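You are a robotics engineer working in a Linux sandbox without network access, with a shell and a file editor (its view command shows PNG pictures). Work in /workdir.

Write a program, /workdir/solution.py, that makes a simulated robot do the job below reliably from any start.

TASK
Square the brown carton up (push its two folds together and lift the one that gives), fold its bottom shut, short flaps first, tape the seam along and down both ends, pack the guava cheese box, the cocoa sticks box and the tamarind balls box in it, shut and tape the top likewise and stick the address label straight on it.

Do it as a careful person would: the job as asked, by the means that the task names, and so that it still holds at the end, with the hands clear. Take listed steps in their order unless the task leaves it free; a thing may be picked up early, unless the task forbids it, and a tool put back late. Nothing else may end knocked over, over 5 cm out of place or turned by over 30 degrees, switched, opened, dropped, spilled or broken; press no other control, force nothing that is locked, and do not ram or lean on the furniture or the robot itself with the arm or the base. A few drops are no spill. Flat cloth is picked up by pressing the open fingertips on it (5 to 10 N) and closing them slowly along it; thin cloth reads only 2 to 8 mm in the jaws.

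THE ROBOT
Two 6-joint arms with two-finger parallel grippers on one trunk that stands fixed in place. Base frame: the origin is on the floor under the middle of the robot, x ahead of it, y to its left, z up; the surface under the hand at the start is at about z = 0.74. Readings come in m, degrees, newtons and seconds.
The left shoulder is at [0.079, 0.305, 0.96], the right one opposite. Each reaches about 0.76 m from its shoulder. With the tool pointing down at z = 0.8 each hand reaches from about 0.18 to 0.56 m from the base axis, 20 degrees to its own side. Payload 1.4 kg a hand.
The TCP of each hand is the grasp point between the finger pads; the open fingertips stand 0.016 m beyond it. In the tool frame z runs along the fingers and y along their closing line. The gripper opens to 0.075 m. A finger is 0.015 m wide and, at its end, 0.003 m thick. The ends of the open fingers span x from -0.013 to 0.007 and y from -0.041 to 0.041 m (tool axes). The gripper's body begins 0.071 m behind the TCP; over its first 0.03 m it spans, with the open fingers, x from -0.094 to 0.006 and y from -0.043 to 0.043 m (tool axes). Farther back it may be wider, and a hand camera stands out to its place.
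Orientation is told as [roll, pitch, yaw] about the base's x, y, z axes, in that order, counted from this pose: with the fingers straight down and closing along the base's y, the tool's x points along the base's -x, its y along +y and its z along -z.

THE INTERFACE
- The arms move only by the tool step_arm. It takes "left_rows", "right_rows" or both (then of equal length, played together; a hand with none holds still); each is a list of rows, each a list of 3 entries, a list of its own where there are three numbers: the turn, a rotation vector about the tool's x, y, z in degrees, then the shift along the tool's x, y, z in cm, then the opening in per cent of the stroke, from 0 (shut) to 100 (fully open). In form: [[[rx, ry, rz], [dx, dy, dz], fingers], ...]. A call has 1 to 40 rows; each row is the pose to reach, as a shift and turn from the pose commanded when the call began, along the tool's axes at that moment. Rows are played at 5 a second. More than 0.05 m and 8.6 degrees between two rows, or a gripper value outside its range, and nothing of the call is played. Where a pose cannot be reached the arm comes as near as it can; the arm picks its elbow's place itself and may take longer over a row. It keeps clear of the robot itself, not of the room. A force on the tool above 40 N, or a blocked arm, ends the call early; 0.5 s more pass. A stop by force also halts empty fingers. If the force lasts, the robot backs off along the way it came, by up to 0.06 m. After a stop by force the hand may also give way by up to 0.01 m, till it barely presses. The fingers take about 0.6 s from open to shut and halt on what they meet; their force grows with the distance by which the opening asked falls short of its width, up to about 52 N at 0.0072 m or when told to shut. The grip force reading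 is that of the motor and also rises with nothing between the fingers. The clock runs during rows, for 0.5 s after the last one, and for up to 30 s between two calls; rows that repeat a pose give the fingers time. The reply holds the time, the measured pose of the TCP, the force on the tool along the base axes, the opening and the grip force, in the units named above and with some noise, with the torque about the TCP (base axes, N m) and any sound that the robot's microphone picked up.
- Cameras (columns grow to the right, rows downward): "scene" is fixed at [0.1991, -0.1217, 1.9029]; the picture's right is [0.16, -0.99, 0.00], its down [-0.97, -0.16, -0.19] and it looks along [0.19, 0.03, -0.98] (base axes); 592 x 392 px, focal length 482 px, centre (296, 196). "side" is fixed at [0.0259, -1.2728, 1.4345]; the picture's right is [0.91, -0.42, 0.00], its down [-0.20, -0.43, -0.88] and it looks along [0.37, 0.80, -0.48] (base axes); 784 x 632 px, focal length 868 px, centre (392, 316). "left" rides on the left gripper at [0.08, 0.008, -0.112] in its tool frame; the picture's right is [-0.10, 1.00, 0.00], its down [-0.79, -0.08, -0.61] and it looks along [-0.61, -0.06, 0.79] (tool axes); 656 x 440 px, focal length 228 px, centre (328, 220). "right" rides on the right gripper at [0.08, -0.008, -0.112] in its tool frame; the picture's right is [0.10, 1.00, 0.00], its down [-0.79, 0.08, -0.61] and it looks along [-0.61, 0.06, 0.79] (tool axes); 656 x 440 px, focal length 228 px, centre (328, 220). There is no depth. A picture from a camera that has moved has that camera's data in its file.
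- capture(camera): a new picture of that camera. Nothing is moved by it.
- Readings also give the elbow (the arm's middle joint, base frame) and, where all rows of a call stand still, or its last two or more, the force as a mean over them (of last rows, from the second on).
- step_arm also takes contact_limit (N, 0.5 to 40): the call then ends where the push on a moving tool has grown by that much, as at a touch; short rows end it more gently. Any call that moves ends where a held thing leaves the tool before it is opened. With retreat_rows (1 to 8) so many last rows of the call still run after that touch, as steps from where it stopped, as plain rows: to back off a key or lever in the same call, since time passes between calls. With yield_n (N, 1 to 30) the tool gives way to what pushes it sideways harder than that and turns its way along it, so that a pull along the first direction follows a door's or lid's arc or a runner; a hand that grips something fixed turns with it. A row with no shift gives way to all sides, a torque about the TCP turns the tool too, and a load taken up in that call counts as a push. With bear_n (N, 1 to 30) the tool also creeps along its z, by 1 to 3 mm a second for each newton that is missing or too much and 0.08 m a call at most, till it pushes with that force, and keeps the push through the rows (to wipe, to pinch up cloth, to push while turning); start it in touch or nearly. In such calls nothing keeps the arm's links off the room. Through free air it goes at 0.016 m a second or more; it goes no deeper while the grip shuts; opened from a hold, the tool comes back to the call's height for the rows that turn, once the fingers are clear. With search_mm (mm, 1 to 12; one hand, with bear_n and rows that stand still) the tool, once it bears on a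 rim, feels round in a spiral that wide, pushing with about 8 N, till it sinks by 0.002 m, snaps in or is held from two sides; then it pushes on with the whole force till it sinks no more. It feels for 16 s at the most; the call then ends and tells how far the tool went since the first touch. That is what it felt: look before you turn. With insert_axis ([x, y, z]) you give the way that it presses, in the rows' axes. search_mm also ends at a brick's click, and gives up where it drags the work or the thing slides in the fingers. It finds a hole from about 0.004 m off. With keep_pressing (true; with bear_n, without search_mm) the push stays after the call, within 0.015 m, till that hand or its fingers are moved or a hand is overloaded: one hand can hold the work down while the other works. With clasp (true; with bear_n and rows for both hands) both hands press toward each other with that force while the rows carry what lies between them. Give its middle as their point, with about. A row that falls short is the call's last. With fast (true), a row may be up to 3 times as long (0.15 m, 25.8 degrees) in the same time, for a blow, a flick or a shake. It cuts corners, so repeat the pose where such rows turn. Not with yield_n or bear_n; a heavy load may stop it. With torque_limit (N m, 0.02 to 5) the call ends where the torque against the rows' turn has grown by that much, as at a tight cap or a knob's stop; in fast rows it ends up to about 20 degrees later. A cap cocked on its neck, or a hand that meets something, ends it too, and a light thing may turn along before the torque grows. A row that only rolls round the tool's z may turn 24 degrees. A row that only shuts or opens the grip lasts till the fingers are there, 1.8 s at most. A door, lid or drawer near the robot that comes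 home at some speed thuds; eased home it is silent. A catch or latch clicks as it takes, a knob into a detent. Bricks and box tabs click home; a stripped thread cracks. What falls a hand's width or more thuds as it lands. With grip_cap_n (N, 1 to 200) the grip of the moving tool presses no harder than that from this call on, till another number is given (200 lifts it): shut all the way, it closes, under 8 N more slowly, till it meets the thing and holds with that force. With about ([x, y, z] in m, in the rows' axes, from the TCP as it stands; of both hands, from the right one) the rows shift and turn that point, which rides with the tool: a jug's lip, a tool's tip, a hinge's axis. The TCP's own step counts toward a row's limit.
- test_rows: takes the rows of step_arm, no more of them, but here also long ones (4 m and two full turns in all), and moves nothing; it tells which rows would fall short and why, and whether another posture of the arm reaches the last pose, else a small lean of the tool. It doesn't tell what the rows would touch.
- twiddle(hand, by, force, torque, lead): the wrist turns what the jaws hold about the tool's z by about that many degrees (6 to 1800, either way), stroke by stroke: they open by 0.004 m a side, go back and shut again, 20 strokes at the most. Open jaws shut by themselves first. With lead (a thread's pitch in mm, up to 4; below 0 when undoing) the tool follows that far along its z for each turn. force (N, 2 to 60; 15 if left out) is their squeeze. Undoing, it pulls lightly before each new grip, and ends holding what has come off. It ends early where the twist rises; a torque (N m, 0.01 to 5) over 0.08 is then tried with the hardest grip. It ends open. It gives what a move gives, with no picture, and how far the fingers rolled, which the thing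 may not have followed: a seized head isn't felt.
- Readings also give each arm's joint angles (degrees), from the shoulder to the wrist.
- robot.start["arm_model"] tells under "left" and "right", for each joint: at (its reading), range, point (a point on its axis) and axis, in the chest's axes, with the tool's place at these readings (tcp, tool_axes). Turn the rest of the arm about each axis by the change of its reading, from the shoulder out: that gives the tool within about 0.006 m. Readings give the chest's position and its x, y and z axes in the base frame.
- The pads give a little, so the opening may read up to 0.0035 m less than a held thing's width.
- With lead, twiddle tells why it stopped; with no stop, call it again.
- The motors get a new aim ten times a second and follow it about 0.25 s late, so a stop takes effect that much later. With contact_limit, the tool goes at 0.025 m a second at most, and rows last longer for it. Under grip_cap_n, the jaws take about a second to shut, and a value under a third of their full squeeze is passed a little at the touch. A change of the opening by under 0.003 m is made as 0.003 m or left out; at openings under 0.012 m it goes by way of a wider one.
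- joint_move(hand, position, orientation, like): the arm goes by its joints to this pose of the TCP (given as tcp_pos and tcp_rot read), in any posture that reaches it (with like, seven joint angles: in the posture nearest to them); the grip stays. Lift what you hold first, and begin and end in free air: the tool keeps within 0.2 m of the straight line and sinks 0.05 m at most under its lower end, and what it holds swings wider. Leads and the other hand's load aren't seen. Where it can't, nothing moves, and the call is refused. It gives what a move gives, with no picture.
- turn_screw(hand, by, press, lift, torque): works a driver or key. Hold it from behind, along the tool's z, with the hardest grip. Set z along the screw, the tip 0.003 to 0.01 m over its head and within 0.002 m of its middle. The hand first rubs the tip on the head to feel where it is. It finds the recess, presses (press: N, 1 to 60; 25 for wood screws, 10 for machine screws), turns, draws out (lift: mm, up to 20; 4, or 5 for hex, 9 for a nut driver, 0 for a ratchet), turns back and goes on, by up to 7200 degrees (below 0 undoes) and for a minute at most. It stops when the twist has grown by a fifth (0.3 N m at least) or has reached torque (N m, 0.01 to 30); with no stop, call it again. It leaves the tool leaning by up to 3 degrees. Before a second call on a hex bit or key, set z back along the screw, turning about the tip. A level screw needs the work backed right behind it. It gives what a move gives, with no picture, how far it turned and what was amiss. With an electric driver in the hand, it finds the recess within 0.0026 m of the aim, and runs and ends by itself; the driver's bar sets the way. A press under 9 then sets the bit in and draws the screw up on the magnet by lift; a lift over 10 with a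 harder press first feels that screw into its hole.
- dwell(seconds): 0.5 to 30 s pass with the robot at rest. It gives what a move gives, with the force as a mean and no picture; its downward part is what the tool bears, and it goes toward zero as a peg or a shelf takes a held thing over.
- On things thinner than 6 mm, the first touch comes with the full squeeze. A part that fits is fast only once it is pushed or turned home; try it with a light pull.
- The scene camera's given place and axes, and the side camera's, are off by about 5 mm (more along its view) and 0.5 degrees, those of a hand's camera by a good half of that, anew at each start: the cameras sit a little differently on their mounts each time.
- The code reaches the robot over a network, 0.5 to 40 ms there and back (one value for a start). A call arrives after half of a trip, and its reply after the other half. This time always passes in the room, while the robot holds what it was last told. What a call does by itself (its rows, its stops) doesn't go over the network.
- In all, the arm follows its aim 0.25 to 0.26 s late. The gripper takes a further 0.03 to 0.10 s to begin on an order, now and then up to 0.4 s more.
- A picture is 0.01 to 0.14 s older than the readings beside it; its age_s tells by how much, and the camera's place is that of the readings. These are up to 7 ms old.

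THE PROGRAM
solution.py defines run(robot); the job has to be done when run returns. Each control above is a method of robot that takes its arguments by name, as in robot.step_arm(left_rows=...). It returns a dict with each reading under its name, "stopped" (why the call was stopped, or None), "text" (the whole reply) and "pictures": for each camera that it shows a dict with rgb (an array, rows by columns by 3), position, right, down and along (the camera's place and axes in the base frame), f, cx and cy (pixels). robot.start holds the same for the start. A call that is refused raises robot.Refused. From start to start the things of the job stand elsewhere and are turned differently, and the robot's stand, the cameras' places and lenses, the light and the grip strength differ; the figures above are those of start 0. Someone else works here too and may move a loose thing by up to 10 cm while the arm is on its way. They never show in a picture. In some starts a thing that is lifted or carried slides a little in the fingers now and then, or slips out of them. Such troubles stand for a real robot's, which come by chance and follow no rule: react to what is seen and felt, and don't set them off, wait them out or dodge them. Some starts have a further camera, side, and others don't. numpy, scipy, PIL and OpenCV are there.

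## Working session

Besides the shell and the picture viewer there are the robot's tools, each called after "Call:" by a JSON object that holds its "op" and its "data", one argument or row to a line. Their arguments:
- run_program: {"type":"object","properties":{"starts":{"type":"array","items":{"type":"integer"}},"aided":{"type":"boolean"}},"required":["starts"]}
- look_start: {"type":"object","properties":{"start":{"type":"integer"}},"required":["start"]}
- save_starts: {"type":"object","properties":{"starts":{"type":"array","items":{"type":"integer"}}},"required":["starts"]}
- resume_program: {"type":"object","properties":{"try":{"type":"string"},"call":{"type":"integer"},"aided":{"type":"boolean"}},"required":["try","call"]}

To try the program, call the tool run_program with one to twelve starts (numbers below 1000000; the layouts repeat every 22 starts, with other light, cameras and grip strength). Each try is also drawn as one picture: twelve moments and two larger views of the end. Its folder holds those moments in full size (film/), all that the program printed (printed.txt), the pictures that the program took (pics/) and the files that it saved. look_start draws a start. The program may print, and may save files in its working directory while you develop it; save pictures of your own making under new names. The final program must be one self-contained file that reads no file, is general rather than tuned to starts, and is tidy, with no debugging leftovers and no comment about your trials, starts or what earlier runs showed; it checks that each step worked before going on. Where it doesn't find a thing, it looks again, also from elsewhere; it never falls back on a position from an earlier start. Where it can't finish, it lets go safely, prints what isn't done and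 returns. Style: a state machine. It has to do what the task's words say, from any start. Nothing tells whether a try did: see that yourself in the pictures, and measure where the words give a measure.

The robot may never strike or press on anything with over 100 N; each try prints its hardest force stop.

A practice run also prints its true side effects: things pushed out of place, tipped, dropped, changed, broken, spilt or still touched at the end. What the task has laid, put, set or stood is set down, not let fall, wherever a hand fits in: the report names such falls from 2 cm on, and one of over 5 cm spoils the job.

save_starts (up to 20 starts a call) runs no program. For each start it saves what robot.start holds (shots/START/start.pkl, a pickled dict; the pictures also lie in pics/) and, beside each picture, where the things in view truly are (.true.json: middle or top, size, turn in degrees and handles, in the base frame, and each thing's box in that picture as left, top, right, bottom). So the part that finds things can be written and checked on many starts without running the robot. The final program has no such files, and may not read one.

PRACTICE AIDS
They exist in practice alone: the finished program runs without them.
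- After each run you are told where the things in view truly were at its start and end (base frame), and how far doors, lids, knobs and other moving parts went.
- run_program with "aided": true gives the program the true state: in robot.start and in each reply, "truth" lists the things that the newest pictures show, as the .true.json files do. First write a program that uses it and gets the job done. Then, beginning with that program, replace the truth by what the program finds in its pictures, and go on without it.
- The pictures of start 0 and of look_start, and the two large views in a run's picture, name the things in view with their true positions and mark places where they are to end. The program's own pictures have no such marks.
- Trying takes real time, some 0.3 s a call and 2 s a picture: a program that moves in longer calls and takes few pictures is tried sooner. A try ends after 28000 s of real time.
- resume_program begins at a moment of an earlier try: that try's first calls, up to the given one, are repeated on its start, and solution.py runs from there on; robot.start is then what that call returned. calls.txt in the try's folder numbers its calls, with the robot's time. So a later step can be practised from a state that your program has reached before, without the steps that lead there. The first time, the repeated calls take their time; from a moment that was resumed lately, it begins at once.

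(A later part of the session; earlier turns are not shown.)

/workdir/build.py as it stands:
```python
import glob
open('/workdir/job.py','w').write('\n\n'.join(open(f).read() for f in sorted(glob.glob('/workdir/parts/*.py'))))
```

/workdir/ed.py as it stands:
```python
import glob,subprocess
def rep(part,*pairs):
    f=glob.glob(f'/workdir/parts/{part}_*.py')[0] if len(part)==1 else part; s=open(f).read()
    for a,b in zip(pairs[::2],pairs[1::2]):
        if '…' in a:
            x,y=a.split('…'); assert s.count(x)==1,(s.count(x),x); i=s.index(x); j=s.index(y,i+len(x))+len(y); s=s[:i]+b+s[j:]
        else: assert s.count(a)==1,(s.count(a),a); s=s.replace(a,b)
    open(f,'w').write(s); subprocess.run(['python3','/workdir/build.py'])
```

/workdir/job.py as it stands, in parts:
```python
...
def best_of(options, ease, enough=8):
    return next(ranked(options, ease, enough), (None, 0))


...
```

Call:
{"op": "run_program", "data": {
  "starts": [200,201,202,203,204,205,206,207,208,209,210,211],
  "aided": true
}}

```text
start 200: the program ran to its end; ended at 1241 s after 818 calls; force stops 0; side effects: none; picture: runs/155_start200/film.png
truly, at the start (base frame, m): brown carton middle [0.399, -0.11, 0.742], turned -3.0 degrees; guava cheese box middle [0.344, 0.06, 0.756], turned 5.0 degrees; brown carton inside top [0.397, -0.154, 0.813], turned -3.0 degrees; cocoa sticks box middle [0.426, 0.144, 0.758], turned -18.0 degrees; tamarind balls box middle [0.479, 0.315, 0.759], turned 31.0 degrees; address label middle [0.589, 0.226, 0.815], turned -120.0 degrees; brown carton left bottom flap middle [0.359, -0.19, 0.748], turned to 0.0 degrees (shut 90.0, open 0.0); brown carton left wall middle [0.364, -0.107, 0.748], turned to 2.0 degrees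 (shut 90.0, open 0.0); brown carton front bottom flap middle [0.394, -0.196, 0.742], turned to 0.0 degrees (shut 90.0, open 0.0); brown carton left top flap middle [0.369, -0.025, 0.748], turned to 0.0 degrees (shut 90.0, open 0.0); brown carton front top flap middle [0.405, -0.023, 0.742], turned to 0.0 degrees (shut 90.0, open 0.0); brown carton back bottom flap middle [0.534, -0.204, 0.751], turned to 0.0 degrees (shut 90.0, open 0.0); brown carton back wall middle [0.539, -0.118, 0.751], turned to 178.0 degrees (shut 90.0, open 0.0); brown carton back top flap middle [0.544, -0.032, 0.751], turned to 0.0 degrees (shut 90.0, open 0.0); brown carton right top flap middle [0.579, -0.038, 0.744], turned to -0.0 degrees (shut 90.0, open 0.0); label feeder middle [0.622, 0.207, 0.777], turned -120.0 degrees
truly, at the end (base frame, m): brown carton middle [0.35, -0.109, 0.792], turned 91.0 degrees; guava cheese box middle [0.411, -0.164, 0.763], turned 179.0 degrees; brown carton inside top [0.422, -0.107, 0.748], turned 91.0 degrees; cocoa sticks box middle [0.421, -0.05, 0.765], turned 3.0 degrees; tamarind balls box middle [0.4, -0.107, 0.762], turned 1.0 degrees; address label middle [0.387, -0.107, 0.845], turned -178.0 degrees; red tape gun middle [0.549, -0.468, 0.769], turned 7.0 degrees
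truly, parts that move: brown carton left bottom flap turns from 90 (shut) to 0 (open) degrees: 0 at the start, 0 to 95.1 on the way, 89.7 at the end; brown carton left wall turns from 90 (shut) to 0 (open) degrees: 2 at the start, 2 to 135 on the way, 89.9 at the end; brown carton front bottom flap turns from 90 (shut) to 0 (open) degrees: 0 at the start, 0 to 90.4 on the way, 90 at the end; brown carton left top flap turns from 90 (shut) to 0 (open) degrees: 0 at the start, 0 to 100.1 on the way, 90 at the end; brown carton front top flap turns from 90 (shut) to 0 (open) degrees: 0 at the start, -10.6 to 90.4 on the way, 90.3 at the end; brown carton back bottom flap turns from 90 (shut) to 0 (open) degrees: 0 at the start, -2.7 to 90.3 on the way, 90 at the end; brown carton back wall turns from 90 (shut) to 0 (open) degrees: 178 at the start, 45 to 178 on the way, 90.1 at the end; brown carton back top flap turns from 90 (shut) to 0 (open) degrees: 0 at the start, -1.9 to 90.3 on the way, 90.2 at the end

start 201: the program ran to its end; ended at 604 s after 416 calls; force stops 0; side effects: none; picture: runs/155_start201/film.png
truly, at the start (base frame, m): brown carton middle [0.505, -0.149, 0.742], turned -78.0 degrees; guava cheese box middle [0.475, 0.258, 0.756], turned -82.0 degrees; brown carton inside top [0.461, -0.158, 0.813], turned -78.0 degrees; cocoa sticks box middle [0.666, 0.059, 0.758], turned -1.0 degrees; tamarind balls box middle [0.498, 0.073, 0.759], turned -19.0 degrees; address label middle [0.684, 0.173, 0.815], turned -79.0 degrees; brown carton left bottom flap middle [0.417, -0.132, 0.748], turned to 0.0 degrees (shut 90.0, open 0.0); brown carton front bottom flap middle [0.421, -0.167, 0.742], turned to 0.0 degrees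 (shut 90.0, open 0.0); brown carton left wall middle [0.498, -0.114, 0.748], turned to 2.0 degrees (shut 90.0, open 0.0); brown carton back bottom flap middle [0.451, -0.304, 0.751], turned to 0.0 degrees (shut 90.0, open 0.0); brown carton left top flap middle [0.578, -0.097, 0.748], turned to 0.0 degrees (shut 90.0, open 0.0); brown carton right bottom flap middle [0.462, -0.337, 0.744], turned to -0.0 degrees (shut 90.0, open 0.0); brown carton back wall middle [0.535, -0.285, 0.751], turned to 178.0 degrees (shut 90.0, open 0.0); brown carton front top flap middle [0.589, -0.13, 0.742], turned to 0.0 degrees (shut 90.0, open 0.0); brown carton right wall middle [0.543, -0.32, 0.744], turned to 2.0 degrees (shut 90.0, open 0.0); brown carton back top flap middle [0.619, -0.267, 0.751], turned to 0.0 degrees (shut 90.0, open 0.0)
truly, at the end (base frame, m): brown carton middle [0.351, -0.115, 0.861], turned -86.0 degrees; guava cheese box middle [0.475, 0.258, 0.756], turned -82.0 degrees; brown carton inside top [0.422, -0.11, 0.906], turned -86.0 degrees; cocoa sticks box middle [0.533, 0.135, 0.758], turned -30.0 degrees; tamarind balls box middle [0.394, 0.118, 0.759], turned 1.0 degrees; address label middle [0.684, 0.173, 0.815], turned -79.0 degrees; brown carton right bottom flap middle [0.428, -0.182, 0.908], turned to 90.0 degrees (shut 90.0, open 0.0)
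truly, parts that move: brown carton left bottom flap turns from 90 (shut) to 0 (open) degrees: 0 at the start, 0 to 94.6 on the way, 90 at the end; brown carton front bottom flap turns from 90 (shut) to 0 (open) degrees: 0 at the start, -1.7 to 90.3 on the way, 90.3 at the end; brown carton left wall turns from 90 (shut) to 0 (open) degrees: 2 at the start, 2 to 135 on the way, 89.6 at the end; brown carton back bottom flap turns from 90 (shut) to 0 (open) degrees: 0 at the start, -5.4 to 90.3 on the way, 90.3 at the end; brown carton left top flap turns from 90 (shut) to 0 (open) degrees: 0 at the start, 0 to 0 on the way, -0 at the end; brown carton right bottom flap turns from 90 (shut) to 0 (open) degrees: -0 at the start, -0 to 93.8 on the way, 90 at the end; brown carton back wall turns from 90 (shut) to 0 (open) degrees: 178 at the start, 45 to 178 on the way, 90.4 at the end; brown carton front top flap turns from 90 (shut) to 0 (open) degrees: 0 at the start, -1.3 to 6.7 on the way, -1 at the end

start 202: the program ran to its end; ended at 1201 s after 765 calls; force stops 0; side effects: none; picture: runs/155_start202/film.png
truly, at the start (base frame, m): guava cheese box middle [0.325, 0.209, 0.756], turned 9.0 degrees; brown carton inside top [0.521, -0.103, 0.813], turned -154.0 degrees; cocoa sticks box middle [0.484, 0.239, 0.758], turned 3.0 degrees; tamarind balls box middle [0.29, 0.111, 0.759], turned 108.0 degrees; address label middle [0.493, 0.14, 0.815], turned -90.0 degrees; brown carton back bottom flap middle [0.377, -0.127, 0.751], turned to 0.0 degrees (shut 90.0, open 0.0); brown carton right bottom flap middle [0.347, -0.147, 0.744], turned to -0.0 degrees (shut 90.0, open 0.0); brown carton back wall middle [0.415, -0.205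, 0.751], turned to 178.0 degrees (shut 90.0, open 0.0); label feeder middle [0.531, 0.14, 0.777], turned -90.0 degrees; brown carton right wall middle [0.384, -0.221, 0.744], turned to 2.0 degrees (shut 90.0, open 0.0); brown carton front bottom flap middle [0.503, -0.065, 0.742], turned to 0.0 degrees (shut 90.0, open 0.0); brown carton left bottom flap middle [0.536, -0.053, 0.748], turned to 0.0 degrees (shut 90.0, open 0.0); brown carton right top flap middle [0.42, -0.294, 0.744], turned to -0.0 degrees (shut 90.0, open 0.0); brown carton back top flap middle [0.454, -0.282, 0.751], turned to 0.0 degrees (shut 90.0, open 0.0); brown carton left wall middle [0.572, -0.127, 0.748], turned to 2.0 degrees (shut 90.0, open 0.0); brown carton front top flap middle [0.579, -0.22, 0.742], turned to 0.0 degrees (shut 90.0, open 0.0)
truly, at the end (base frame, m): brown carton middle [0.352, -0.112, 0.792], turned 92.0 degrees; guava cheese box middle [0.413, -0.053, 0.763], turned 6.0 degrees; brown carton inside top [0.424, -0.109, 0.748], turned 92.0 degrees; cocoa sticks box middle [0.42, -0.109, 0.761], turned -177.0 degrees; tamarind balls box middle [0.406, -0.168, 0.766], turned -180.0 degrees; address label middle [0.39, -0.107, 0.845], turned -176.0 degrees; red tape gun middle [0.455, -0.544, 0.769], turned 9.0 degrees
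truly, parts that move: brown carton back bottom flap turns from 90 (shut) to 0 (open) degrees: 0 at the start, -1.6 to 90.3 on the way, 90 at the end; brown carton right bottom flap turns from 90 (shut) to 0 (open) degrees: -0 at the start, -0 to 99.9 on the way, 89.7 at the end; brown carton back wall turns from 90 (shut) to 0 (open) degrees: 178 at the start, 45 to 178 on the way, 90 at the end; brown carton right wall turns from 90 (shut) to 0 (open) degrees: 2 at the start, 2 to 135 on the way, 90 at the end; brown carton front bottom flap turns from 90 (shut) to 0 (open) degrees: 0 at the start, 0 to 90.4 on the way, 90 at the end; brown carton left bottom flap turns from 90 (shut) to 0 (open) degrees: 0 at the start, 0 to 94.3 on the way, 89.7 at the end; brown carton right top flap turns from 90 (shut) to 0 (open) degrees: -0 at the start, -0 to 93.9 on the way, 90 at the end; brown carton back top flap turns from 90 (shut) to 0 (open) degrees: 0 at the start, -1.8 to 90.4 on the way, 90.3 at the end

start 203: the program ran to its end; ended at 1194 s after 770 calls; force stops 0; side effects: none; picture: runs/155_start203/film.png
truly, at the start (base frame, m): brown carton middle [0.435, -0.235, 0.742], turned -100.0 degrees; guava cheese box middle [0.403, 0.15, 0.756], turned -50.0 degrees; brown carton inside top [0.391, -0.227, 0.813], turned -100.0 degrees; cocoa sticks box middle [0.559, 0.014, 0.758], turned 168.0 degrees; tamarind balls box middle [0.393, 0.037, 0.759], turned 136.0 degrees; address label middle [0.562, 0.139, 0.815], turned -94.0 degrees; brown carton left bottom flap middle [0.361, -0.185, 0.748], turned to 0.0 degrees (shut 90.0, open 0.0); brown carton front bottom flap middle [0.35, -0.219, 0.742], turned to 0.0 degrees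 (shut 90.0, open 0.0); brown carton left wall middle [0.442, -0.2, 0.748], turned to 2.0 degrees (shut 90.0, open 0.0); brown carton back bottom flap middle [0.325, -0.357, 0.751], turned to 0.0 degrees (shut 90.0, open 0.0); brown carton back wall middle [0.41, -0.372, 0.751], turned to 178.0 degrees (shut 90.0, open 0.0); brown carton right bottom flap middle [0.322, -0.392, 0.744], turned to -0.0 degrees (shut 90.0, open 0.0); brown carton left top flap middle [0.523, -0.215, 0.748], turned to 0.0 degrees (shut 90.0, open 0.0); brown carton right wall middle [0.404, -0.407, 0.744], turned to 2.0 degrees (shut 90.0, open 0.0); brown carton front top flap middle [0.52, -0.25, 0.742], turned to 0.0 degrees (shut 90.0, open 0.0); brown carton back top flap middle [0.495, -0.388, 0.751], turned to 0.0 degrees (shut 90.0, open 0.0)
truly, at the end (base frame, m): brown carton middle [0.355, -0.108, 0.792], turned 91.0 degrees; guava cheese box middle [0.417, -0.051, 0.763], turned 3.0 degrees; brown carton inside top [0.427, -0.107, 0.748], turned 91.0 degrees; cocoa sticks box middle [0.423, -0.108, 0.761], turned 179.0 degrees; tamarind balls box middle [0.408, -0.164, 0.766], turned -2.0 degrees; address label middle [0.392, -0.106, 0.845], turned -179.0 degrees; red tape gun middle [0.545, -0.565, 0.769], turned -5.0 degrees
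truly, parts that move: brown carton left bottom flap turns from 90 (shut) to 0 (open) degrees: 0 at the start, 0 to 96.4 on the way, 89.7 at the end; brown carton front bottom flap turns from 90 (shut) to 0 (open) degrees: 0 at the start, -2 to 90.4 on the way, 90 at the end; brown carton left wall turns from 90 (shut) to 0 (open) degrees: 2 at the start, 2 to 135 on the way, 89.8 at the end; brown carton back bottom flap turns from 90 (shut) to 0 (open) degrees: 0 at the start, -3.3 to 90.3 on the way, 90 at the end; brown carton back wall turns from 90 (shut) to 0 (open) degrees: 178 at the start, 45 to 178 on the way, 90.2 at the end; brown carton right bottom flap turns from 90 (shut) to 0 (open) degrees: -0 at the start, -0 to 101.1 on the way, 89.7 at the end; brown carton left top flap turns from 90 (shut) to 0 (open) degrees: 0 at the start, 0 to 98.3 on the way, 90 at the end; brown carton right wall turns from 90 (shut) to 0 (open) degrees: 2 at the start, 2 to 135 on the way, 89.8 at the end

start 204: the program ran to its end; ended at 1176 s after 774 calls; force stops 0; side effects: none; picture: runs/155_start204/film.png
truly, at the start (base frame, m): brown carton middle [0.443, -0.206, 0.742], turned -103.0 degrees; guava cheese box middle [0.438, 0.205, 0.756], turned 118.0 degrees; brown carton inside top [0.399, -0.196, 0.813], turned -103.0 degrees; cocoa sticks box middle [0.478, 0.018, 0.758], turned -13.0 degrees; tamarind balls box middle [0.35, 0.073, 0.759], turned -85.0 degrees; address label middle [0.54, 0.129, 0.815], turned -82.0 degrees; brown carton front bottom flap middle [0.359, -0.186, 0.742], turned to 0.0 degrees (shut 90.0, open 0.0); brown carton back bottom flap middle [0.327, -0.322, 0.751], turned to 0.0 degrees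 (shut 90.0, open 0.0); brown carton left bottom flap middle [0.37, -0.153, 0.748], turned to 0.0 degrees (shut 90.0, open 0.0); brown carton right bottom flap middle [0.322, -0.357, 0.744], turned to -0.0 degrees (shut 90.0, open 0.0); brown carton back wall middle [0.411, -0.342, 0.751], turned to 178.0 degrees (shut 90.0, open 0.0); brown carton left wall middle [0.451, -0.172, 0.748], turned to 2.0 degrees (shut 90.0, open 0.0); brown carton right wall middle [0.403, -0.376, 0.744], turned to 2.0 degrees (shut 90.0, open 0.0); brown carton front top flap middle [0.527, -0.225, 0.742], turned to 0.0 degrees (shut 90.0, open 0.0); brown carton back top flap middle [0.495, -0.362, 0.751], turned to 0.0 degrees (shut 90.0, open 0.0); brown carton left top flap middle [0.531, -0.19, 0.748], turned to 0.0 degrees (shut 90.0, open 0.0)
truly, at the end (base frame, m): brown carton middle [0.348, -0.11, 0.792], turned 91.0 degrees; guava cheese box middle [0.406, -0.105, 0.759], turned -178.0 degrees; brown carton inside top [0.42, -0.109, 0.748], turned 91.0 degrees; cocoa sticks box middle [0.419, -0.048, 0.765], turned 2.0 degrees; tamarind balls box middle [0.4, -0.162, 0.766], turned -1.0 degrees; address label middle [0.384, -0.108, 0.845], turned -178.0 degrees; red tape gun middle [0.505, -0.587, 0.769], turned -10.0 degrees
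truly, parts that move: brown carton front bottom flap turns from 90 (shut) to 0 (open) degrees: 0 at the start, 0 to 90.4 on the way, 90 at the end; brown carton back bottom flap turns from 90 (shut) to 0 (open) degrees: 0 at the start, -2.8 to 90.3 on the way, 90 at the end; brown carton left bottom flap turns from 90 (shut) to 0 (open) degrees: 0 at the start, 0 to 96.2 on the way, 89.7 at the end; brown carton right bottom flap turns from 90 (shut) to 0 (open) degrees: -0 at the start, -0 to 99.4 on the way, 89.7 at the end; brown carton back wall turns from 90 (shut) to 0 (open) degrees: 178 at the start, 45 to 178 on the way, 91.3 at the end; brown carton left wall turns from 90 (shut) to 0 (open) degrees: 2 at the start, 2 to 135 on the way, 88.7 at the end; brown carton right wall turns from 90 (shut) to 0 (open) degrees: 2 at the start, 2 to 135 on the way, 88.7 at the end; brown carton front top flap turns from 90 (shut) to 0 (open) degrees: 0 at the start, -10.1 to 90.4 on the way, 90.3 at the end

start 205: the program ran to its end; ended at 1236 s after 789 calls; force stops 0; side effects: none; picture: runs/155_start205/film.png
truly, at the start (base frame, m): brown carton middle [0.358, -0.254, 0.742], turned -71.0 degrees; guava cheese box middle [0.328, 0.146, 0.756], turned 42.0 degrees; brown carton inside top [0.316, -0.268, 0.813], turned -71.0 degrees; cocoa sticks box middle [0.367, -0.074, 0.758], turned -3.0 degrees; tamarind balls box middle [0.31, 0.013, 0.759], turned 91.0 degrees; address label middle [0.493, 0.088, 0.815], turned -68.0 degrees; brown carton front bottom flap middle [0.276, -0.282, 0.742], turned to 0.0 degrees (shut 90.0, open 0.0); brown carton left bottom flap middle [0.268, -0.247, 0.748], turned to 0.0 degrees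 (shut 90.0, open 0.0); brown carton back bottom flap middle [0.321, -0.414, 0.751], turned to 0.0 degrees (shut 90.0, open 0.0); brown carton left wall middle [0.346, -0.221, 0.748], turned to 2.0 degrees (shut 90.0, open 0.0); brown carton back wall middle [0.403, -0.386, 0.751], turned to 178.0 degrees (shut 90.0, open 0.0); brown carton right bottom flap middle [0.336, -0.446, 0.744], turned to -0.0 degrees (shut 90.0, open 0.0); brown carton right wall middle [0.414, -0.42, 0.744], turned to 2.0 degrees (shut 90.0, open 0.0); brown carton left top flap middle [0.424, -0.194, 0.748], turned to 0.0 degrees (shut 90.0, open 0.0); brown carton front top flap middle [0.44, -0.226, 0.742], turned to 0.0 degrees (shut 90.0, open 0.0); brown carton back top flap middle [0.485, -0.359, 0.751], turned to 0.0 degrees (shut 90.0, open 0.0)
truly, at the end (base frame, m): brown carton middle [0.352, -0.205, 0.792], turned 92.0 degrees; guava cheese box middle [0.413, -0.259, 0.763], turned 0.0 degrees; brown carton inside top [0.423, -0.202, 0.748], turned 92.0 degrees; cocoa sticks box middle [0.422, -0.198, 0.761], turned 2.0 degrees; tamarind balls box middle [0.406, -0.147, 0.766], turned -175.0 degrees; address label middle [0.387, -0.197, 0.845], turned -177.0 degrees; red tape gun middle [0.468, -0.607, 0.769], turned 30.0 degrees; brown carton left top flap middle [0.426, -0.273, 0.839], turned to 89.9 degrees (shut 90.0, open 0.0); brown carton left wall middle [0.428, -0.308, 0.792], turned to 89.6 degrees (shut 90.0, open 0.0)
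truly, parts that move: brown carton front bottom flap turns from 90 (shut) to 0 (open) degrees: 0 at the start, 0 to 90.4 on the way, 90 at the end; brown carton left bottom flap turns from 90 (shut) to 0 (open) degrees: 0 at the start, 0 to 95.1 on the way, 89.7 at the end; brown carton back bottom flap turns from 90 (shut) to 0 (open) degrees: 0 at the start, -1.3 to 90.3 on the way, 90 at the end; brown carton left wall turns from 90 (shut) to 0 (open) degrees: 2 at the start, 2 to 135 on the way, 89.6 at the end; brown carton back wall turns from 90 (shut) to 0 (open) degrees: 178 at the start, 45 to 178 on the way, 90.4 at the end; brown carton right bottom flap turns from 90 (shut) to 0 (open) degrees: -0 at the start, -0 to 95.5 on the way, 89.7 at the end; brown carton right wall turns from 90 (shut) to 0 (open) degrees: 2 at the start, 2 to 135 on the way, 89.6 at the end; brown carton left top flap turns from 90 (shut) to 0 (open) degrees: 0 at the start, 0 to 92.6 on the way, 89.9 at the end

start 206: the program ran to its end; ended at 1325 s after 868 calls; force stops 0; side effects: none; picture: runs/155_start206/film.png
truly, at the start (base frame, m): brown carton middle [0.468, -0.128, 0.742], turned 7.0 degrees; guava cheese box middle [0.415, 0.228, 0.756], turned -167.0 degrees; brown carton inside top [0.473, -0.173, 0.813], turned 7.0 degrees; cocoa sticks box middle [0.42, 0.352, 0.758], turned 148.0 degrees; tamarind balls box middle [0.46, 0.125, 0.759], turned 89.0 degrees; address label middle [0.533, 0.213, 0.815], turned -94.0 degrees; brown carton left top flap middle [0.423, -0.051, 0.748], turned to 0.0 degrees (shut 90.0, open 0.0); brown carton left wall middle [0.433, -0.133, 0.748], turned to 2.0 degrees (shut 90.0, open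 0.0); brown carton front top flap middle [0.457, -0.043, 0.742], turned to 0.0 degrees (shut 90.0, open 0.0); brown carton left bottom flap middle [0.443, -0.214, 0.748], turned to 0.0 degrees (shut 90.0, open 0.0); brown carton front bottom flap middle [0.478, -0.214, 0.742], turned to 0.0 degrees (shut 90.0, open 0.0); brown carton back top flap middle [0.596, -0.026, 0.751], turned to 0.0 degrees (shut 90.0, open 0.0); brown carton back wall middle [0.607, -0.111, 0.751], turned to 178.0 degrees (shut 90.0, open 0.0); brown carton back bottom flap middle [0.617, -0.197, 0.751], turned to 0.0 degrees (shut 90.0, open 0.0); brown carton right top flap middle [0.632, -0.025, 0.744], turned to -0.0 degrees (shut 90.0, open 0.0)
truly, at the end (base frame, m): brown carton middle [0.347, -0.109, 0.792], turned 92.0 degrees; guava cheese box middle [0.406, -0.049, 0.763], turned -175.0 degrees; brown carton inside top [0.419, -0.106, 0.748], turned 92.0 degrees; cocoa sticks box middle [0.412, -0.105, 0.761], turned -177.0 degrees; tamarind balls box middle [0.397, -0.164, 0.766], turned -179.0 degrees; address label middle [0.383, -0.104, 0.845], turned -176.0 degrees; red tape gun middle [0.531, -0.426, 0.769], turned 6.0 degrees
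truly, parts that move: brown carton left top flap turns from 90 (shut) to 0 (open) degrees: 0 at the start, 0 to 92 on the way, 90 at the end; brown carton left wall turns from 90 (shut) to 0 (open) degrees: 2 at the start, 2 to 135 on the way, 89.8 at the end; brown carton front top flap turns from 90 (shut) to 0 (open) degrees: 0 at the start, -10.1 to 90.3 on the way, 90.3 at the end; brown carton left bottom flap turns from 90 (shut) to 0 (open) degrees: 0 at the start, 0 to 94.6 on the way, 89.7 at the end; brown carton front bottom flap turns from 90 (shut) to 0 (open) degrees: 0 at the start, 0 to 90.4 on the way, 90 at the end; brown carton back top flap turns from 90 (shut) to 0 (open) degrees: 0 at the start, -3.5 to 90.3 on the way, 90.2 at the end; brown carton back wall turns from 90 (shut) to 0 (open) degrees: 178 at the start, 45 to 178 on the way, 90.2 at the end; brown carton back bottom flap turns from 90 (shut) to 0 (open) degrees: 0 at the start, -1.4 to 90.3 on the way, 90 at the end

start 207: the program ran to its end; ended at 1192 s after 763 calls; force stops 0; side effects: none; picture: runs/155_start207/film.png
truly, at the start (base frame, m): brown carton middle [0.376, -0.155, 0.742], turned -66.0 degrees; guava cheese box middle [0.503, 0.315, 0.756], turned -63.0 degrees; brown carton inside top [0.335, -0.173, 0.813], turned -66.0 degrees; cocoa sticks box middle [0.562, 0.018, 0.758], turned 149.0 degrees; tamarind balls box middle [0.306, 0.098, 0.759], turned -104.0 degrees; address label middle [0.537, 0.18, 0.815], turned -87.0 degrees; brown carton left bottom flap middle [0.286, -0.157, 0.748], turned to 0.0 degrees (shut 90.0, open 0.0); brown carton left wall middle [0.362, -0.123, 0.748], turned to 2.0 degrees (shut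 90.0, open 0.0); brown carton front bottom flap middle [0.297, -0.19, 0.742], turned to 0.0 degrees (shut 90.0, open 0.0); brown carton left top flap middle [0.437, -0.089, 0.748], turned to 0.0 degrees (shut 90.0, open 0.0); brown carton front top flap middle [0.455, -0.12, 0.742], turned to 0.0 degrees (shut 90.0, open 0.0); brown carton back wall middle [0.433, -0.283, 0.751], turned to 178.0 degrees (shut 90.0, open 0.0); brown carton back bottom flap middle [0.354, -0.318, 0.751], turned to 0.0 degrees (shut 90.0, open 0.0); brown carton back top flap middle [0.512, -0.248, 0.751], turned to 0.0 degrees (shut 90.0, open 0.0); brown carton right bottom flap middle [0.372, -0.349, 0.744], turned to -0.0 degrees (shut 90.0, open 0.0); brown carton right wall middle [0.447, -0.315, 0.744], turned to 2.0 degrees (shut 90.0, open 0.0)
truly, at the end (base frame, m): brown carton middle [0.354, -0.108, 0.792], turned 91.0 degrees; guava cheese box middle [0.412, -0.104, 0.759], turned 1.0 degrees; tamarind balls box middle [0.406, -0.052, 0.766], turned -176.0 degrees; address label middle [0.392, -0.104, 0.845], turned -178.0 degrees; red tape gun middle [0.522, -0.446, 0.769], turned 12.0 degrees
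truly, parts that move: brown carton left bottom flap turns from 90 (shut) to 0 (open) degrees: 0 at the start, 0 to 94.3 on the way, 89.7 at the end; brown carton left wall turns from 90 (shut) to 0 (open) degrees: 2 at the start, 2 to 135 on the way, 89.8 at the end; brown carton front bottom flap turns from 90 (shut) to 0 (open) degrees: 0 at the start, 0 to 90.4 on the way, 90 at the end; brown carton left top flap turns from 90 (shut) to 0 (open) degrees: 0 at the start, 0 to 95.3 on the way, 90 at the end; brown carton front top flap turns from 90 (shut) to 0 (open) degrees: 0 at the start, -3.1 to 90.4 on the way, 90.3 at the end; brown carton back wall turns from 90 (shut) to 0 (open) degrees: 178 at the start, 45 to 178 on the way, 90.2 at the end; brown carton back bottom flap turns from 90 (shut) to 0 (open) degrees: 0 at the start, -3.7 to 90.3 on the way, 90 at the end; brown carton back top flap turns from 90 (shut) to 0 (open) degrees: 0 at the start, -2.4 to 90.4 on the way, 90.2 at the end

start 208: the program ran to its end; ended at 1240 s after 810 calls; force stops 0; side effects: none; picture: runs/155_start208/film.png
truly, at the start (base frame, m): brown carton middle [0.503, -0.135, 0.742], turned -98.0 degrees; guava cheese box middle [0.367, 0.151, 0.756], turned -1.0 degrees; brown carton inside top [0.459, -0.129, 0.813], turned -98.0 degrees; cocoa sticks box middle [0.544, 0.039, 0.758], turned -3.0 degrees; tamarind balls box middle [0.49, 0.128, 0.759], turned -77.0 degrees; address label middle [0.571, 0.175, 0.815], turned -82.0 degrees; brown carton back bottom flap middle [0.399, -0.262, 0.751], turned to 0.0 degrees (shut 90.0, open 0.0); brown carton front bottom flap middle [0.418, -0.123, 0.742], turned to 0.0 degrees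 (shut 90.0, open 0.0); brown carton left bottom flap middle [0.426, -0.089, 0.748], turned to 0.0 degrees (shut 90.0, open 0.0); brown carton right bottom flap middle [0.398, -0.297, 0.744], turned to -0.0 degrees (shut 90.0, open 0.0); brown carton back wall middle [0.484, -0.273, 0.751], turned to 178.0 degrees (shut 90.0, open 0.0); brown carton left wall middle [0.508, -0.1, 0.748], turned to 2.0 degrees (shut 90.0, open 0.0); brown carton right wall middle [0.479, -0.308, 0.744], turned to 2.0 degrees (shut 90.0, open 0.0); brown carton back top flap middle [0.57, -0.285, 0.751], turned to 0.0 degrees (shut 90.0, open 0.0); brown carton left top flap middle [0.589, -0.111, 0.748], turned to 0.0 degrees (shut 90.0, open 0.0); brown carton front top flap middle [0.589, -0.146, 0.742], turned to 0.0 degrees (shut 90.0, open 0.0)
truly, at the end (base frame, m): brown carton middle [0.362, -0.119, 0.792], turned 93.0 degrees; cocoa sticks box middle [0.429, -0.115, 0.761], turned 3.0 degrees; tamarind balls box middle [0.407, -0.059, 0.766], turned 5.0 degrees; address label middle [0.396, -0.117, 0.845], turned -176.0 degrees; red tape gun middle [0.497, -0.458, 0.769], turned 19.0 degrees
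truly, parts that move: brown carton back bottom flap turns from 90 (shut) to 0 (open) degrees: 0 at the start, -2.8 to 90.4 on the way, 90 at the end; brown carton front bottom flap turns from 90 (shut) to 0 (open) degrees: 0 at the start, 0 to 90.4 on the way, 90 at the end; brown carton left bottom flap turns from 90 (shut) to 0 (open) degrees: 0 at the start, 0 to 94.7 on the way, 89.7 at the end; brown carton right bottom flap turns from 90 (shut) to 0 (open) degrees: -0 at the start, -0 to 97.2 on the way, 89.7 at the end; brown carton back wall turns from 90 (shut) to 0 (open) degrees: 178 at the start, 45 to 178 on the way, 90.3 at the end; brown carton left wall turns from 90 (shut) to 0 (open) degrees: 2 at the start, 2 to 135 on the way, 89.7 at the end; brown carton right wall turns from 90 (shut) to 0 (open) degrees: 2 at the start, 2 to 135 on the way, 89.7 at the end; brown carton back top flap turns from 90 (shut) to 0 (open) degrees: 0 at the start, -4 to 90.3 on the way, 90.2 at the end

start 209: the program ran to its end; ended at 1317 s after 849 calls; force stops 0; side effects: none; picture: runs/155_start209/film.png
truly, at the start (base frame, m): guava cheese box middle [0.288, 0.057, 0.756], turned 58.0 degrees; brown carton inside top [0.359, -0.213, 0.813], turned -76.0 degrees; cocoa sticks box middle [0.369, -0.049, 0.758], turned 0.0 degrees; tamarind balls box middle [0.476, 0.006, 0.759], turned -87.0 degrees; address label middle [0.559, 0.033, 0.815], turned -96.0 degrees; brown carton front bottom flap middle [0.319, -0.223, 0.742], turned to 0.0 degrees (shut 90.0, open 0.0); brown carton left bottom flap middle [0.314, -0.188, 0.748], turned to 0.0 degrees (shut 90.0, open 0.0); brown carton left wall middle [0.394, -0.168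, 0.748], turned to 2.0 degrees (shut 90.0, open 0.0); brown carton back bottom flap middle [0.352, -0.359, 0.751], turned to 0.0 degrees (shut 90.0, open 0.0); brown carton back wall middle [0.436, -0.338, 0.751], turned to 178.0 degrees (shut 90.0, open 0.0); brown carton right bottom flap middle [0.364, -0.392, 0.744], turned to -0.0 degrees (shut 90.0, open 0.0); brown carton front top flap middle [0.486, -0.182, 0.742], turned to 0.0 degrees (shut 90.0, open 0.0); brown carton left top flap middle [0.474, -0.148, 0.748], turned to 0.0 degrees (shut 90.0, open 0.0); brown carton back top flap middle [0.52, -0.317, 0.751], turned to 0.0 degrees (shut 90.0, open 0.0); brown carton right top flap middle [0.524, -0.352, 0.744], turned to -0.0 degrees (shut 90.0, open 0.0); red tape gun middle [0.406, -0.531, 0.769], turned 8.0 degrees
truly, at the end (base frame, m): brown carton middle [0.347, -0.124, 0.792], turned 91.0 degrees; cocoa sticks box middle [0.418, -0.064, 0.765], turned -176.0 degrees; address label middle [0.384, -0.12, 0.845], turned -177.0 degrees; red tape gun middle [0.402, -0.53, 0.769], turned 0.0 degrees
truly, parts that move: brown carton front bottom flap turns from 90 (shut) to 0 (open) degrees: 0 at the start, 0 to 90.4 on the way, 90 at the end; brown carton left bottom flap turns from 90 (shut) to 0 (open) degrees: 0 at the start, 0 to 95.4 on the way, 89.7 at the end; brown carton left wall turns from 90 (shut) to 0 (open) degrees: 2 at the start, 2 to 135 on the way, 89.7 at the end; brown carton back bottom flap turns from 90 (shut) to 0 (open) degrees: 0 at the start, -1.4 to 90.3 on the way, 90 at the end; brown carton back wall turns from 90 (shut) to 0 (open) degrees: 178 at the start, 45 to 178 on the way, 90.3 at the end; brown carton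 right bottom flap turns from 90 (shut) to 0 (open) degrees: -0 at the start, -0 to 101.1 on the way, 89.7 at the end; brown carton front top flap turns from 90 (shut) to 0 (open) degrees: 0 at the start, -2.7 to 90.4 on the way, 90.3 at the end; brown carton left top flap turns from 90 (shut) to 0 (open) degrees: 0 at the start, 0 to 99.5 on the way, 90 at the end

start 210: the program ran to its end; ended at 1327 s after 871 calls; force stops 0; side effects: none; picture: runs/155_start210/film.png
truly, at the start (base frame, m): brown carton middle [0.428, -0.217, 0.742], turned 172.0 degrees; guava cheese box middle [0.274, 0.069, 0.756], turned 112.0 degrees; brown carton inside top [0.434, -0.173, 0.813], turned 172.0 degrees; cocoa sticks box middle [0.53, 0.043, 0.758], turned -110.0 degrees; tamarind balls box middle [0.401, 0.091, 0.759], turned -72.0 degrees; address label middle [0.47, 0.216, 0.815], turned -74.0 degrees; brown carton back wall middle [0.289, -0.197, 0.751], turned to 178.0 degrees (shut 90.0, open 0.0); brown carton back top flap middle [0.277, -0.283, 0.751], turned to 0.0 degrees (shut 90.0, open 0.0); brown carton front top flap middle [0.416, -0.303, 0.742], turned to 0.0 degrees (shut 90.0, open 0.0); brown carton right top flap middle [0.243, -0.274, 0.744], turned to -0.0 degrees (shut 90.0, open 0.0); brown carton left top flap middle [0.451, -0.304, 0.748], turned to 0.0 degrees (shut 90.0, open 0.0); brown carton left wall middle [0.463, -0.222, 0.748], turned to 2.0 degrees (shut 90.0, open 0.0); brown carton back bottom flap middle [0.302, -0.112, 0.751], turned to 0.0 degrees (shut 90.0, open 0.0); brown carton front bottom flap middle [0.44, -0.132, 0.742], turned to 0.0 degrees (shut 90.0, open 0.0); brown carton left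 bottom flap middle [0.474, -0.14, 0.748], turned to 0.0 degrees (shut 90.0, open 0.0); red tape gun middle [0.409, -0.518, 0.769], turned -5.0 degrees
truly, at the end (base frame, m): brown carton middle [0.356, -0.109, 0.792], turned 91.0 degrees; guava cheese box middle [0.42, -0.165, 0.763], turned -1.0 degrees; brown carton inside top [0.428, -0.107, 0.748], turned 91.0 degrees; cocoa sticks box middle [0.424, -0.108, 0.761], turned -180.0 degrees; tamarind balls box middle [0.405, -0.052, 0.766], turned -178.0 degrees; address label middle [0.393, -0.1, 0.845], turned -177.0 degrees; red tape gun middle [0.407, -0.517, 0.769], turned -5.0 degrees
truly, parts that move: brown carton back wall turns from 90 (shut) to 0 (open) degrees: 178 at the start, 45 to 178 on the way, 90.9 at the end; brown carton back top flap turns from 90 (shut) to 0 (open) degrees: 0 at the start, -2 to 90.3 on the way, 90.2 at the end; brown carton front top flap turns from 90 (shut) to 0 (open) degrees: 0 at the start, -10 to 90.4 on the way, 90.3 at the end; brown carton right top flap turns from 90 (shut) to 0 (open) degrees: -0 at the start, -0.5 to 92.2 on the way, 90 at the end; brown carton left top flap turns from 90 (shut) to 0 (open) degrees: 0 at the start, 0 to 93.6 on the way, 90 at the end; brown carton left wall turns from 90 (shut) to 0 (open) degrees: 2 at the start, 2 to 135 on the way, 89.1 at the end; brown carton back bottom flap turns from 90 (shut) to 0 (open) degrees: 0 at the start, -1.3 to 90.3 on the way, 90 at the end; brown carton front bottom flap turns from 90 (shut) to 0 (open) degrees: 0 at the start, 0 to 90.4 on the way, 90 at the end

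start 211: the program ran to its end; ended at 1222 s after 821 calls; force stops 0; side effects: none; picture: runs/155_start211/film.png
truly, at the start (base frame, m): brown carton middle [0.295, -0.157, 0.742], turned -86.0 degrees; guava cheese box middle [0.229, 0.1, 0.756], turned -96.0 degrees; brown carton inside top [0.25, -0.16, 0.813], turned -86.0 degrees; cocoa sticks box middle [0.52, 0.011, 0.758], turned 7.0 degrees; tamarind balls box middle [0.325, 0.048, 0.759], turned -153.0 degrees; address label middle [0.329, 0.195, 0.815], turned -65.0 degrees; brown carton left top flap middle [0.375, -0.116, 0.748], turned to 0.0 degrees (shut 90.0, open 0.0); brown carton front top flap middle [0.381, -0.151, 0.742], turned to 0.0 degrees (shut 90.0, open 0.0); label feeder middle [0.363, 0.211, 0.777], turned -65.0 degrees; brown carton left wall middle [0.292, -0.121, 0.748], turned to 2.0 degrees (shut 90.0, open 0.0); brown carton back top flap middle [0.391, -0.29, 0.751], turned to 0.0 degrees (shut 90.0, open 0.0); brown carton back wall middle [0.305, -0.296, 0.751], turned to 178.0 degrees (shut 90.0, open 0.0); brown carton left bottom flap middle [0.21, -0.127, 0.748], turned to 0.0 degrees (shut 90.0, open 0.0); brown carton front bottom flap middle [0.209, -0.163, 0.742], turned to 0.0 degrees (shut 90.0, open 0.0); brown carton back bottom flap middle [0.218, -0.302, 0.751], turned to 0.0 degrees (shut 90.0, open 0.0); leaflet middle [0.699, -0.113, 0.873], turned -92.0 degrees
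truly, at the end (base frame, m): brown carton middle [0.347, -0.115, 0.792], turned 91.0 degrees; guava cheese box middle [0.412, -0.171, 0.763], turned 178.0 degrees; cocoa sticks box middle [0.415, -0.113, 0.761], turned -179.0 degrees; address label middle [0.384, -0.11, 0.845], turned -177.0 degrees; red tape gun middle [0.386, -0.542, 0.769], turned 13.0 degrees
truly, parts that move: brown carton left top flap turns from 90 (shut) to 0 (open) degrees: 0 at the start, 0 to 94.9 on the way, 90 at the end; brown carton front top flap turns from 90 (shut) to 0 (open) degrees: 0 at the start, -8.3 to 90.4 on the way, 90.3 at the end; brown carton left wall turns from 90 (shut) to 0 (open) degrees: 2 at the start, 2 to 135 on the way, 89.2 at the end; brown carton back top flap turns from 90 (shut) to 0 (open) degrees: 0 at the start, -1.9 to 90.3 on the way, 90.2 at the end; brown carton back wall turns from 90 (shut) to 0 (open) degrees: 178 at the start, 45 to 178 on the way, 90.8 at the end; brown carton left bottom flap turns from 90 (shut) to 0 (open) degrees: 0 at the start, 0 to 94.2 on the way, 89.7 at the end; brown carton front bottom flap turns from 90 (shut) to 0 (open) degrees: 0 at the start, 0 to 90.4 on the way, 90 at the end; brown carton back bottom flap turns from 90 (shut) to 0 (open) degrees: 0 at the start, -4.2 to 90.3 on the way, 90 at the end
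```

```bash
cd /workdir; ./T
```

```text
== 200: Done. [818] t=1241 end, real 2051 cpu 155 
== 201:  [416] peek trouble None -86.0 w_ b _ _  [416] t=596 end, real 1046 cpu 96 
 [375] stopped in row 17 (right hand): the held thing left the tool
 [384] tape LOST .11 [.632 -.274] 109.9 | [.67 -.312 127]
 [369] roll [0 -0 -2] 18 of 17 seat -0 .3
 [374] heard: snap
[374] t=567 put the tape gun down
 TROUBLE: the right hand has lost what it held [put_gun_down:2368, put_down:1461, travel:1149, ]
 TROUBLE: there is no way to move the tape gun [lay_on_end:2209, keep_clear:1897, move_gun:1909, drag_out:1519, choose:1265]
 TROUBLE: there is no way to move the tape gun [lay_on_end:2209, keep_clear:1897, move_gun:1909, drag_out:1519, choose:1265]
 TROUBLE: there is no way to move the tape gun [lay_on_end:2209, keep_clear:1897, move_gun:1909, drag_out:1519, choose:1265]
 TROUBLE: there is no way to move the tape gun [lay_on_end:2209, keep_clear:1897, move_gun:1909, drag_out:1519, choose:1265]
 TROUBLE: there is no way to move the tape gun [lay_on_end:2209, keep_clear:1897, move_gun:1909, drag_out:1519, choose:1265]
== 202: Done. [765] t=1201 end, real 2020 cpu 151 
 [5] tape LOST .00 [0 0] .0 | [.454 -.546 10]
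 again: the tape gun has moved
== 203: Done. [770] t=1194 end, real 1993 cpu 163 
== 204: Done. [774] t=1176 end, real 1875 cpu 137 
== 205: Done. [789] t=1236 end, real 2077 cpu 194 
== 206: Done. [868] t=1325 end, real 2110 cpu 165 
== 207: Done. [763] t=1192 end, real 1945 cpu 133 
 [497] stopped in row 5 (right hand): the held thing left the tool
 again: the guava cheese box has been brought within reach
[482] t=774 pack the third box
 [489] guava .91 [.333 .079] -29.9 | [.325 .078 -30]
 TROUBLE: the right hand has lost what it held [pack:2438, ]
== 208: Done. [810] t=1240 end, real 2062 cpu 188 
 [544] stopped in row 5 (right hand): the held thing left the tool
 again: the cocoa sticks box has been brought within reach
[529] t=825 pack the third box
 [536] cocoa .90 [.35 .08] 60.0 | [.36 .082 60]
 TROUBLE: the right hand has lost what it held [pack:2438, ]
== 209: Done. [849] t=1317 end, real 2150 cpu 249 
 [659] stopped in row 5 (right hand): the held thing left the tool
[644] t=1022 tape the top
 [646] tape .74 [.421 -.626] 31.2 | [.419 -.623 24]
 [650] tape .76 [.417 -.626] 25.0 | [.419 -.623 24]
 TROUBLE: the right hand has lost what it held [tape:2333, ]
== 210: Done. [871] t=1327 end, real 2073 cpu 165 
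== 211: Done. [821] t=1222 end, real 1895 cpu 119 
 [527] stopped in row 9 (left hand): the held thing left the tool
 again: the cocoa sticks box has moved
 [504] brown .87 [.428 -.116] -90.6 | [.419 -.113 .792] 90.0 w89.2 b _ 90 90 90 top 0 -1 1 -1
[513] t=778 pack the third box
 [518] cocoa .88 [.511 .24] -89.7 | [.499 .239 -90]
 TROUBLE: the left hand has lost what it held [pack:2434, set_aside:2413, carry_box:1492, put_down:1461, travel:1149, ]
```

```bash
cd /workdir; S=201 N=28 W=130 ./G 155 | head -20; ./M 155_201:379,384,389; ls runs/155_start201/im | tail -12 | tr '\n' ' '; ls runs/155_start201/st | sort -n | tr '\n' ' '
```

```text
== runs/155_start201
[374] t=567 put the tape gun down
 [375] stopped in row 17 (right hand): the held thing left the tool; the commanded pose is now the measured one
 TROUBLE: the right hand has lost what it held ['put_gun_down:2368', 'put_down:1461', 'travel:1149', 'move:1107', 'stepwise:71', '
 [379] peek trouble [.422 -.111 .861] -86.0 w_ b 90 90 90 90 top _ _ 0 2 l err [-1 -0 2] r err [1 0 2]
While trying to put the tape gun down: the right hand has lost what it held.
[382] t=578 put the tape gun down
 [384] tape LOST .11 [.632 -.274] 109.9 | [.67 -.312 127]
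 [391] tape .42 [.68 -.299] 107.7 | [.67 -.312 127]
[391] t=596 lay the carton on its end
 TROUBLE: there is no way to move the tape gun ['lay_on_end:2209', 'keep_clear:1897', 'move_gun:1909', 'drag_out:1519', 'choose:12
 [396] peek trouble None -86.0 w_ b _ _ 90 _ top _ _ _ _ l err [1 -1 1] r err [3 1 1]
While trying to lay the carton on its end: there is no way to move the tape gun.
[396] t=596 lay the carton on its end
 TROUBLE: there is no way to move the tape gun ['lay_on_end:2209', 'keep_clear:1897', 'move_gun:1909', 'drag_out:1519', 'choose:12
 [401] peek trouble None -86.0 w_ b _ _ 90 _ top _ _ _ _ l err [1 -1 1] r err [3 1 1]
While trying to lay the carton on its end: there is no way to move the tape gun.
[401] t=596 lay the carton on its end
 TROUBLE: there is no way to move the tape gun ['lay_on_end:2209', 'keep_clear:1897', 'move_gun:1909', 'drag_out:1519', 'choose:12
 [406] peek trouble None -86.0 w_ b _ _ 90 _ top _ _ _ _ l err [1 -1 1] r err [3 1 1]
0288.pkl 0288.png 0379p.png 0384.pkl 0384.png 0391.pkl 0391.png 0396p.png 0401p.png 0406p.png 0411p.png 0416p.png 0.pkl 47.pkl 106.pkl 107.pkl 146.pkl 178.pkl 218.pkl 270.pkl 374.pkl 382.pkl 391.pkl 396.pkl 401.pkl 406.pkl 411.pkl 
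```

```bash
cd /workdir && ./M 155_201:379,391
```

```text
(no output)
```

View /workdir/tmp/a.png

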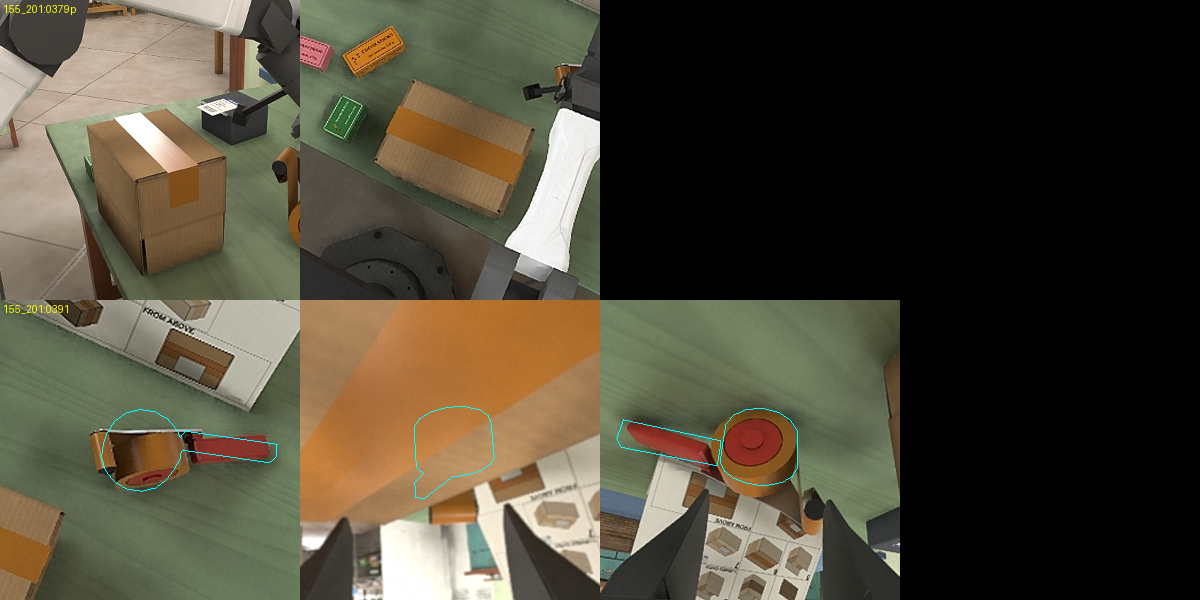

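```bash
cd /workdir && cat > _t.py <<'E'
from ed import rep
rep('g','''        return best_of(itertools.product(places, (0.025, 0.06), hauls[:80]), ease, min([8] + [haul.ease for haul in hauls[:1]]))''','''        enough = min([8] + [haul.ease for haul in hauls[:1]])
        return best_of(itertools.product(places, (0.025, 0.06), hauls[:80]), ease, enough)''')
E
python3 _t.py; cat cfg.json; df -h /workdir | tail -1; du -sh runs
```

```text
{"fails":5}
/dev/vda        252G   21G   61G  26% /
20G	runs
```

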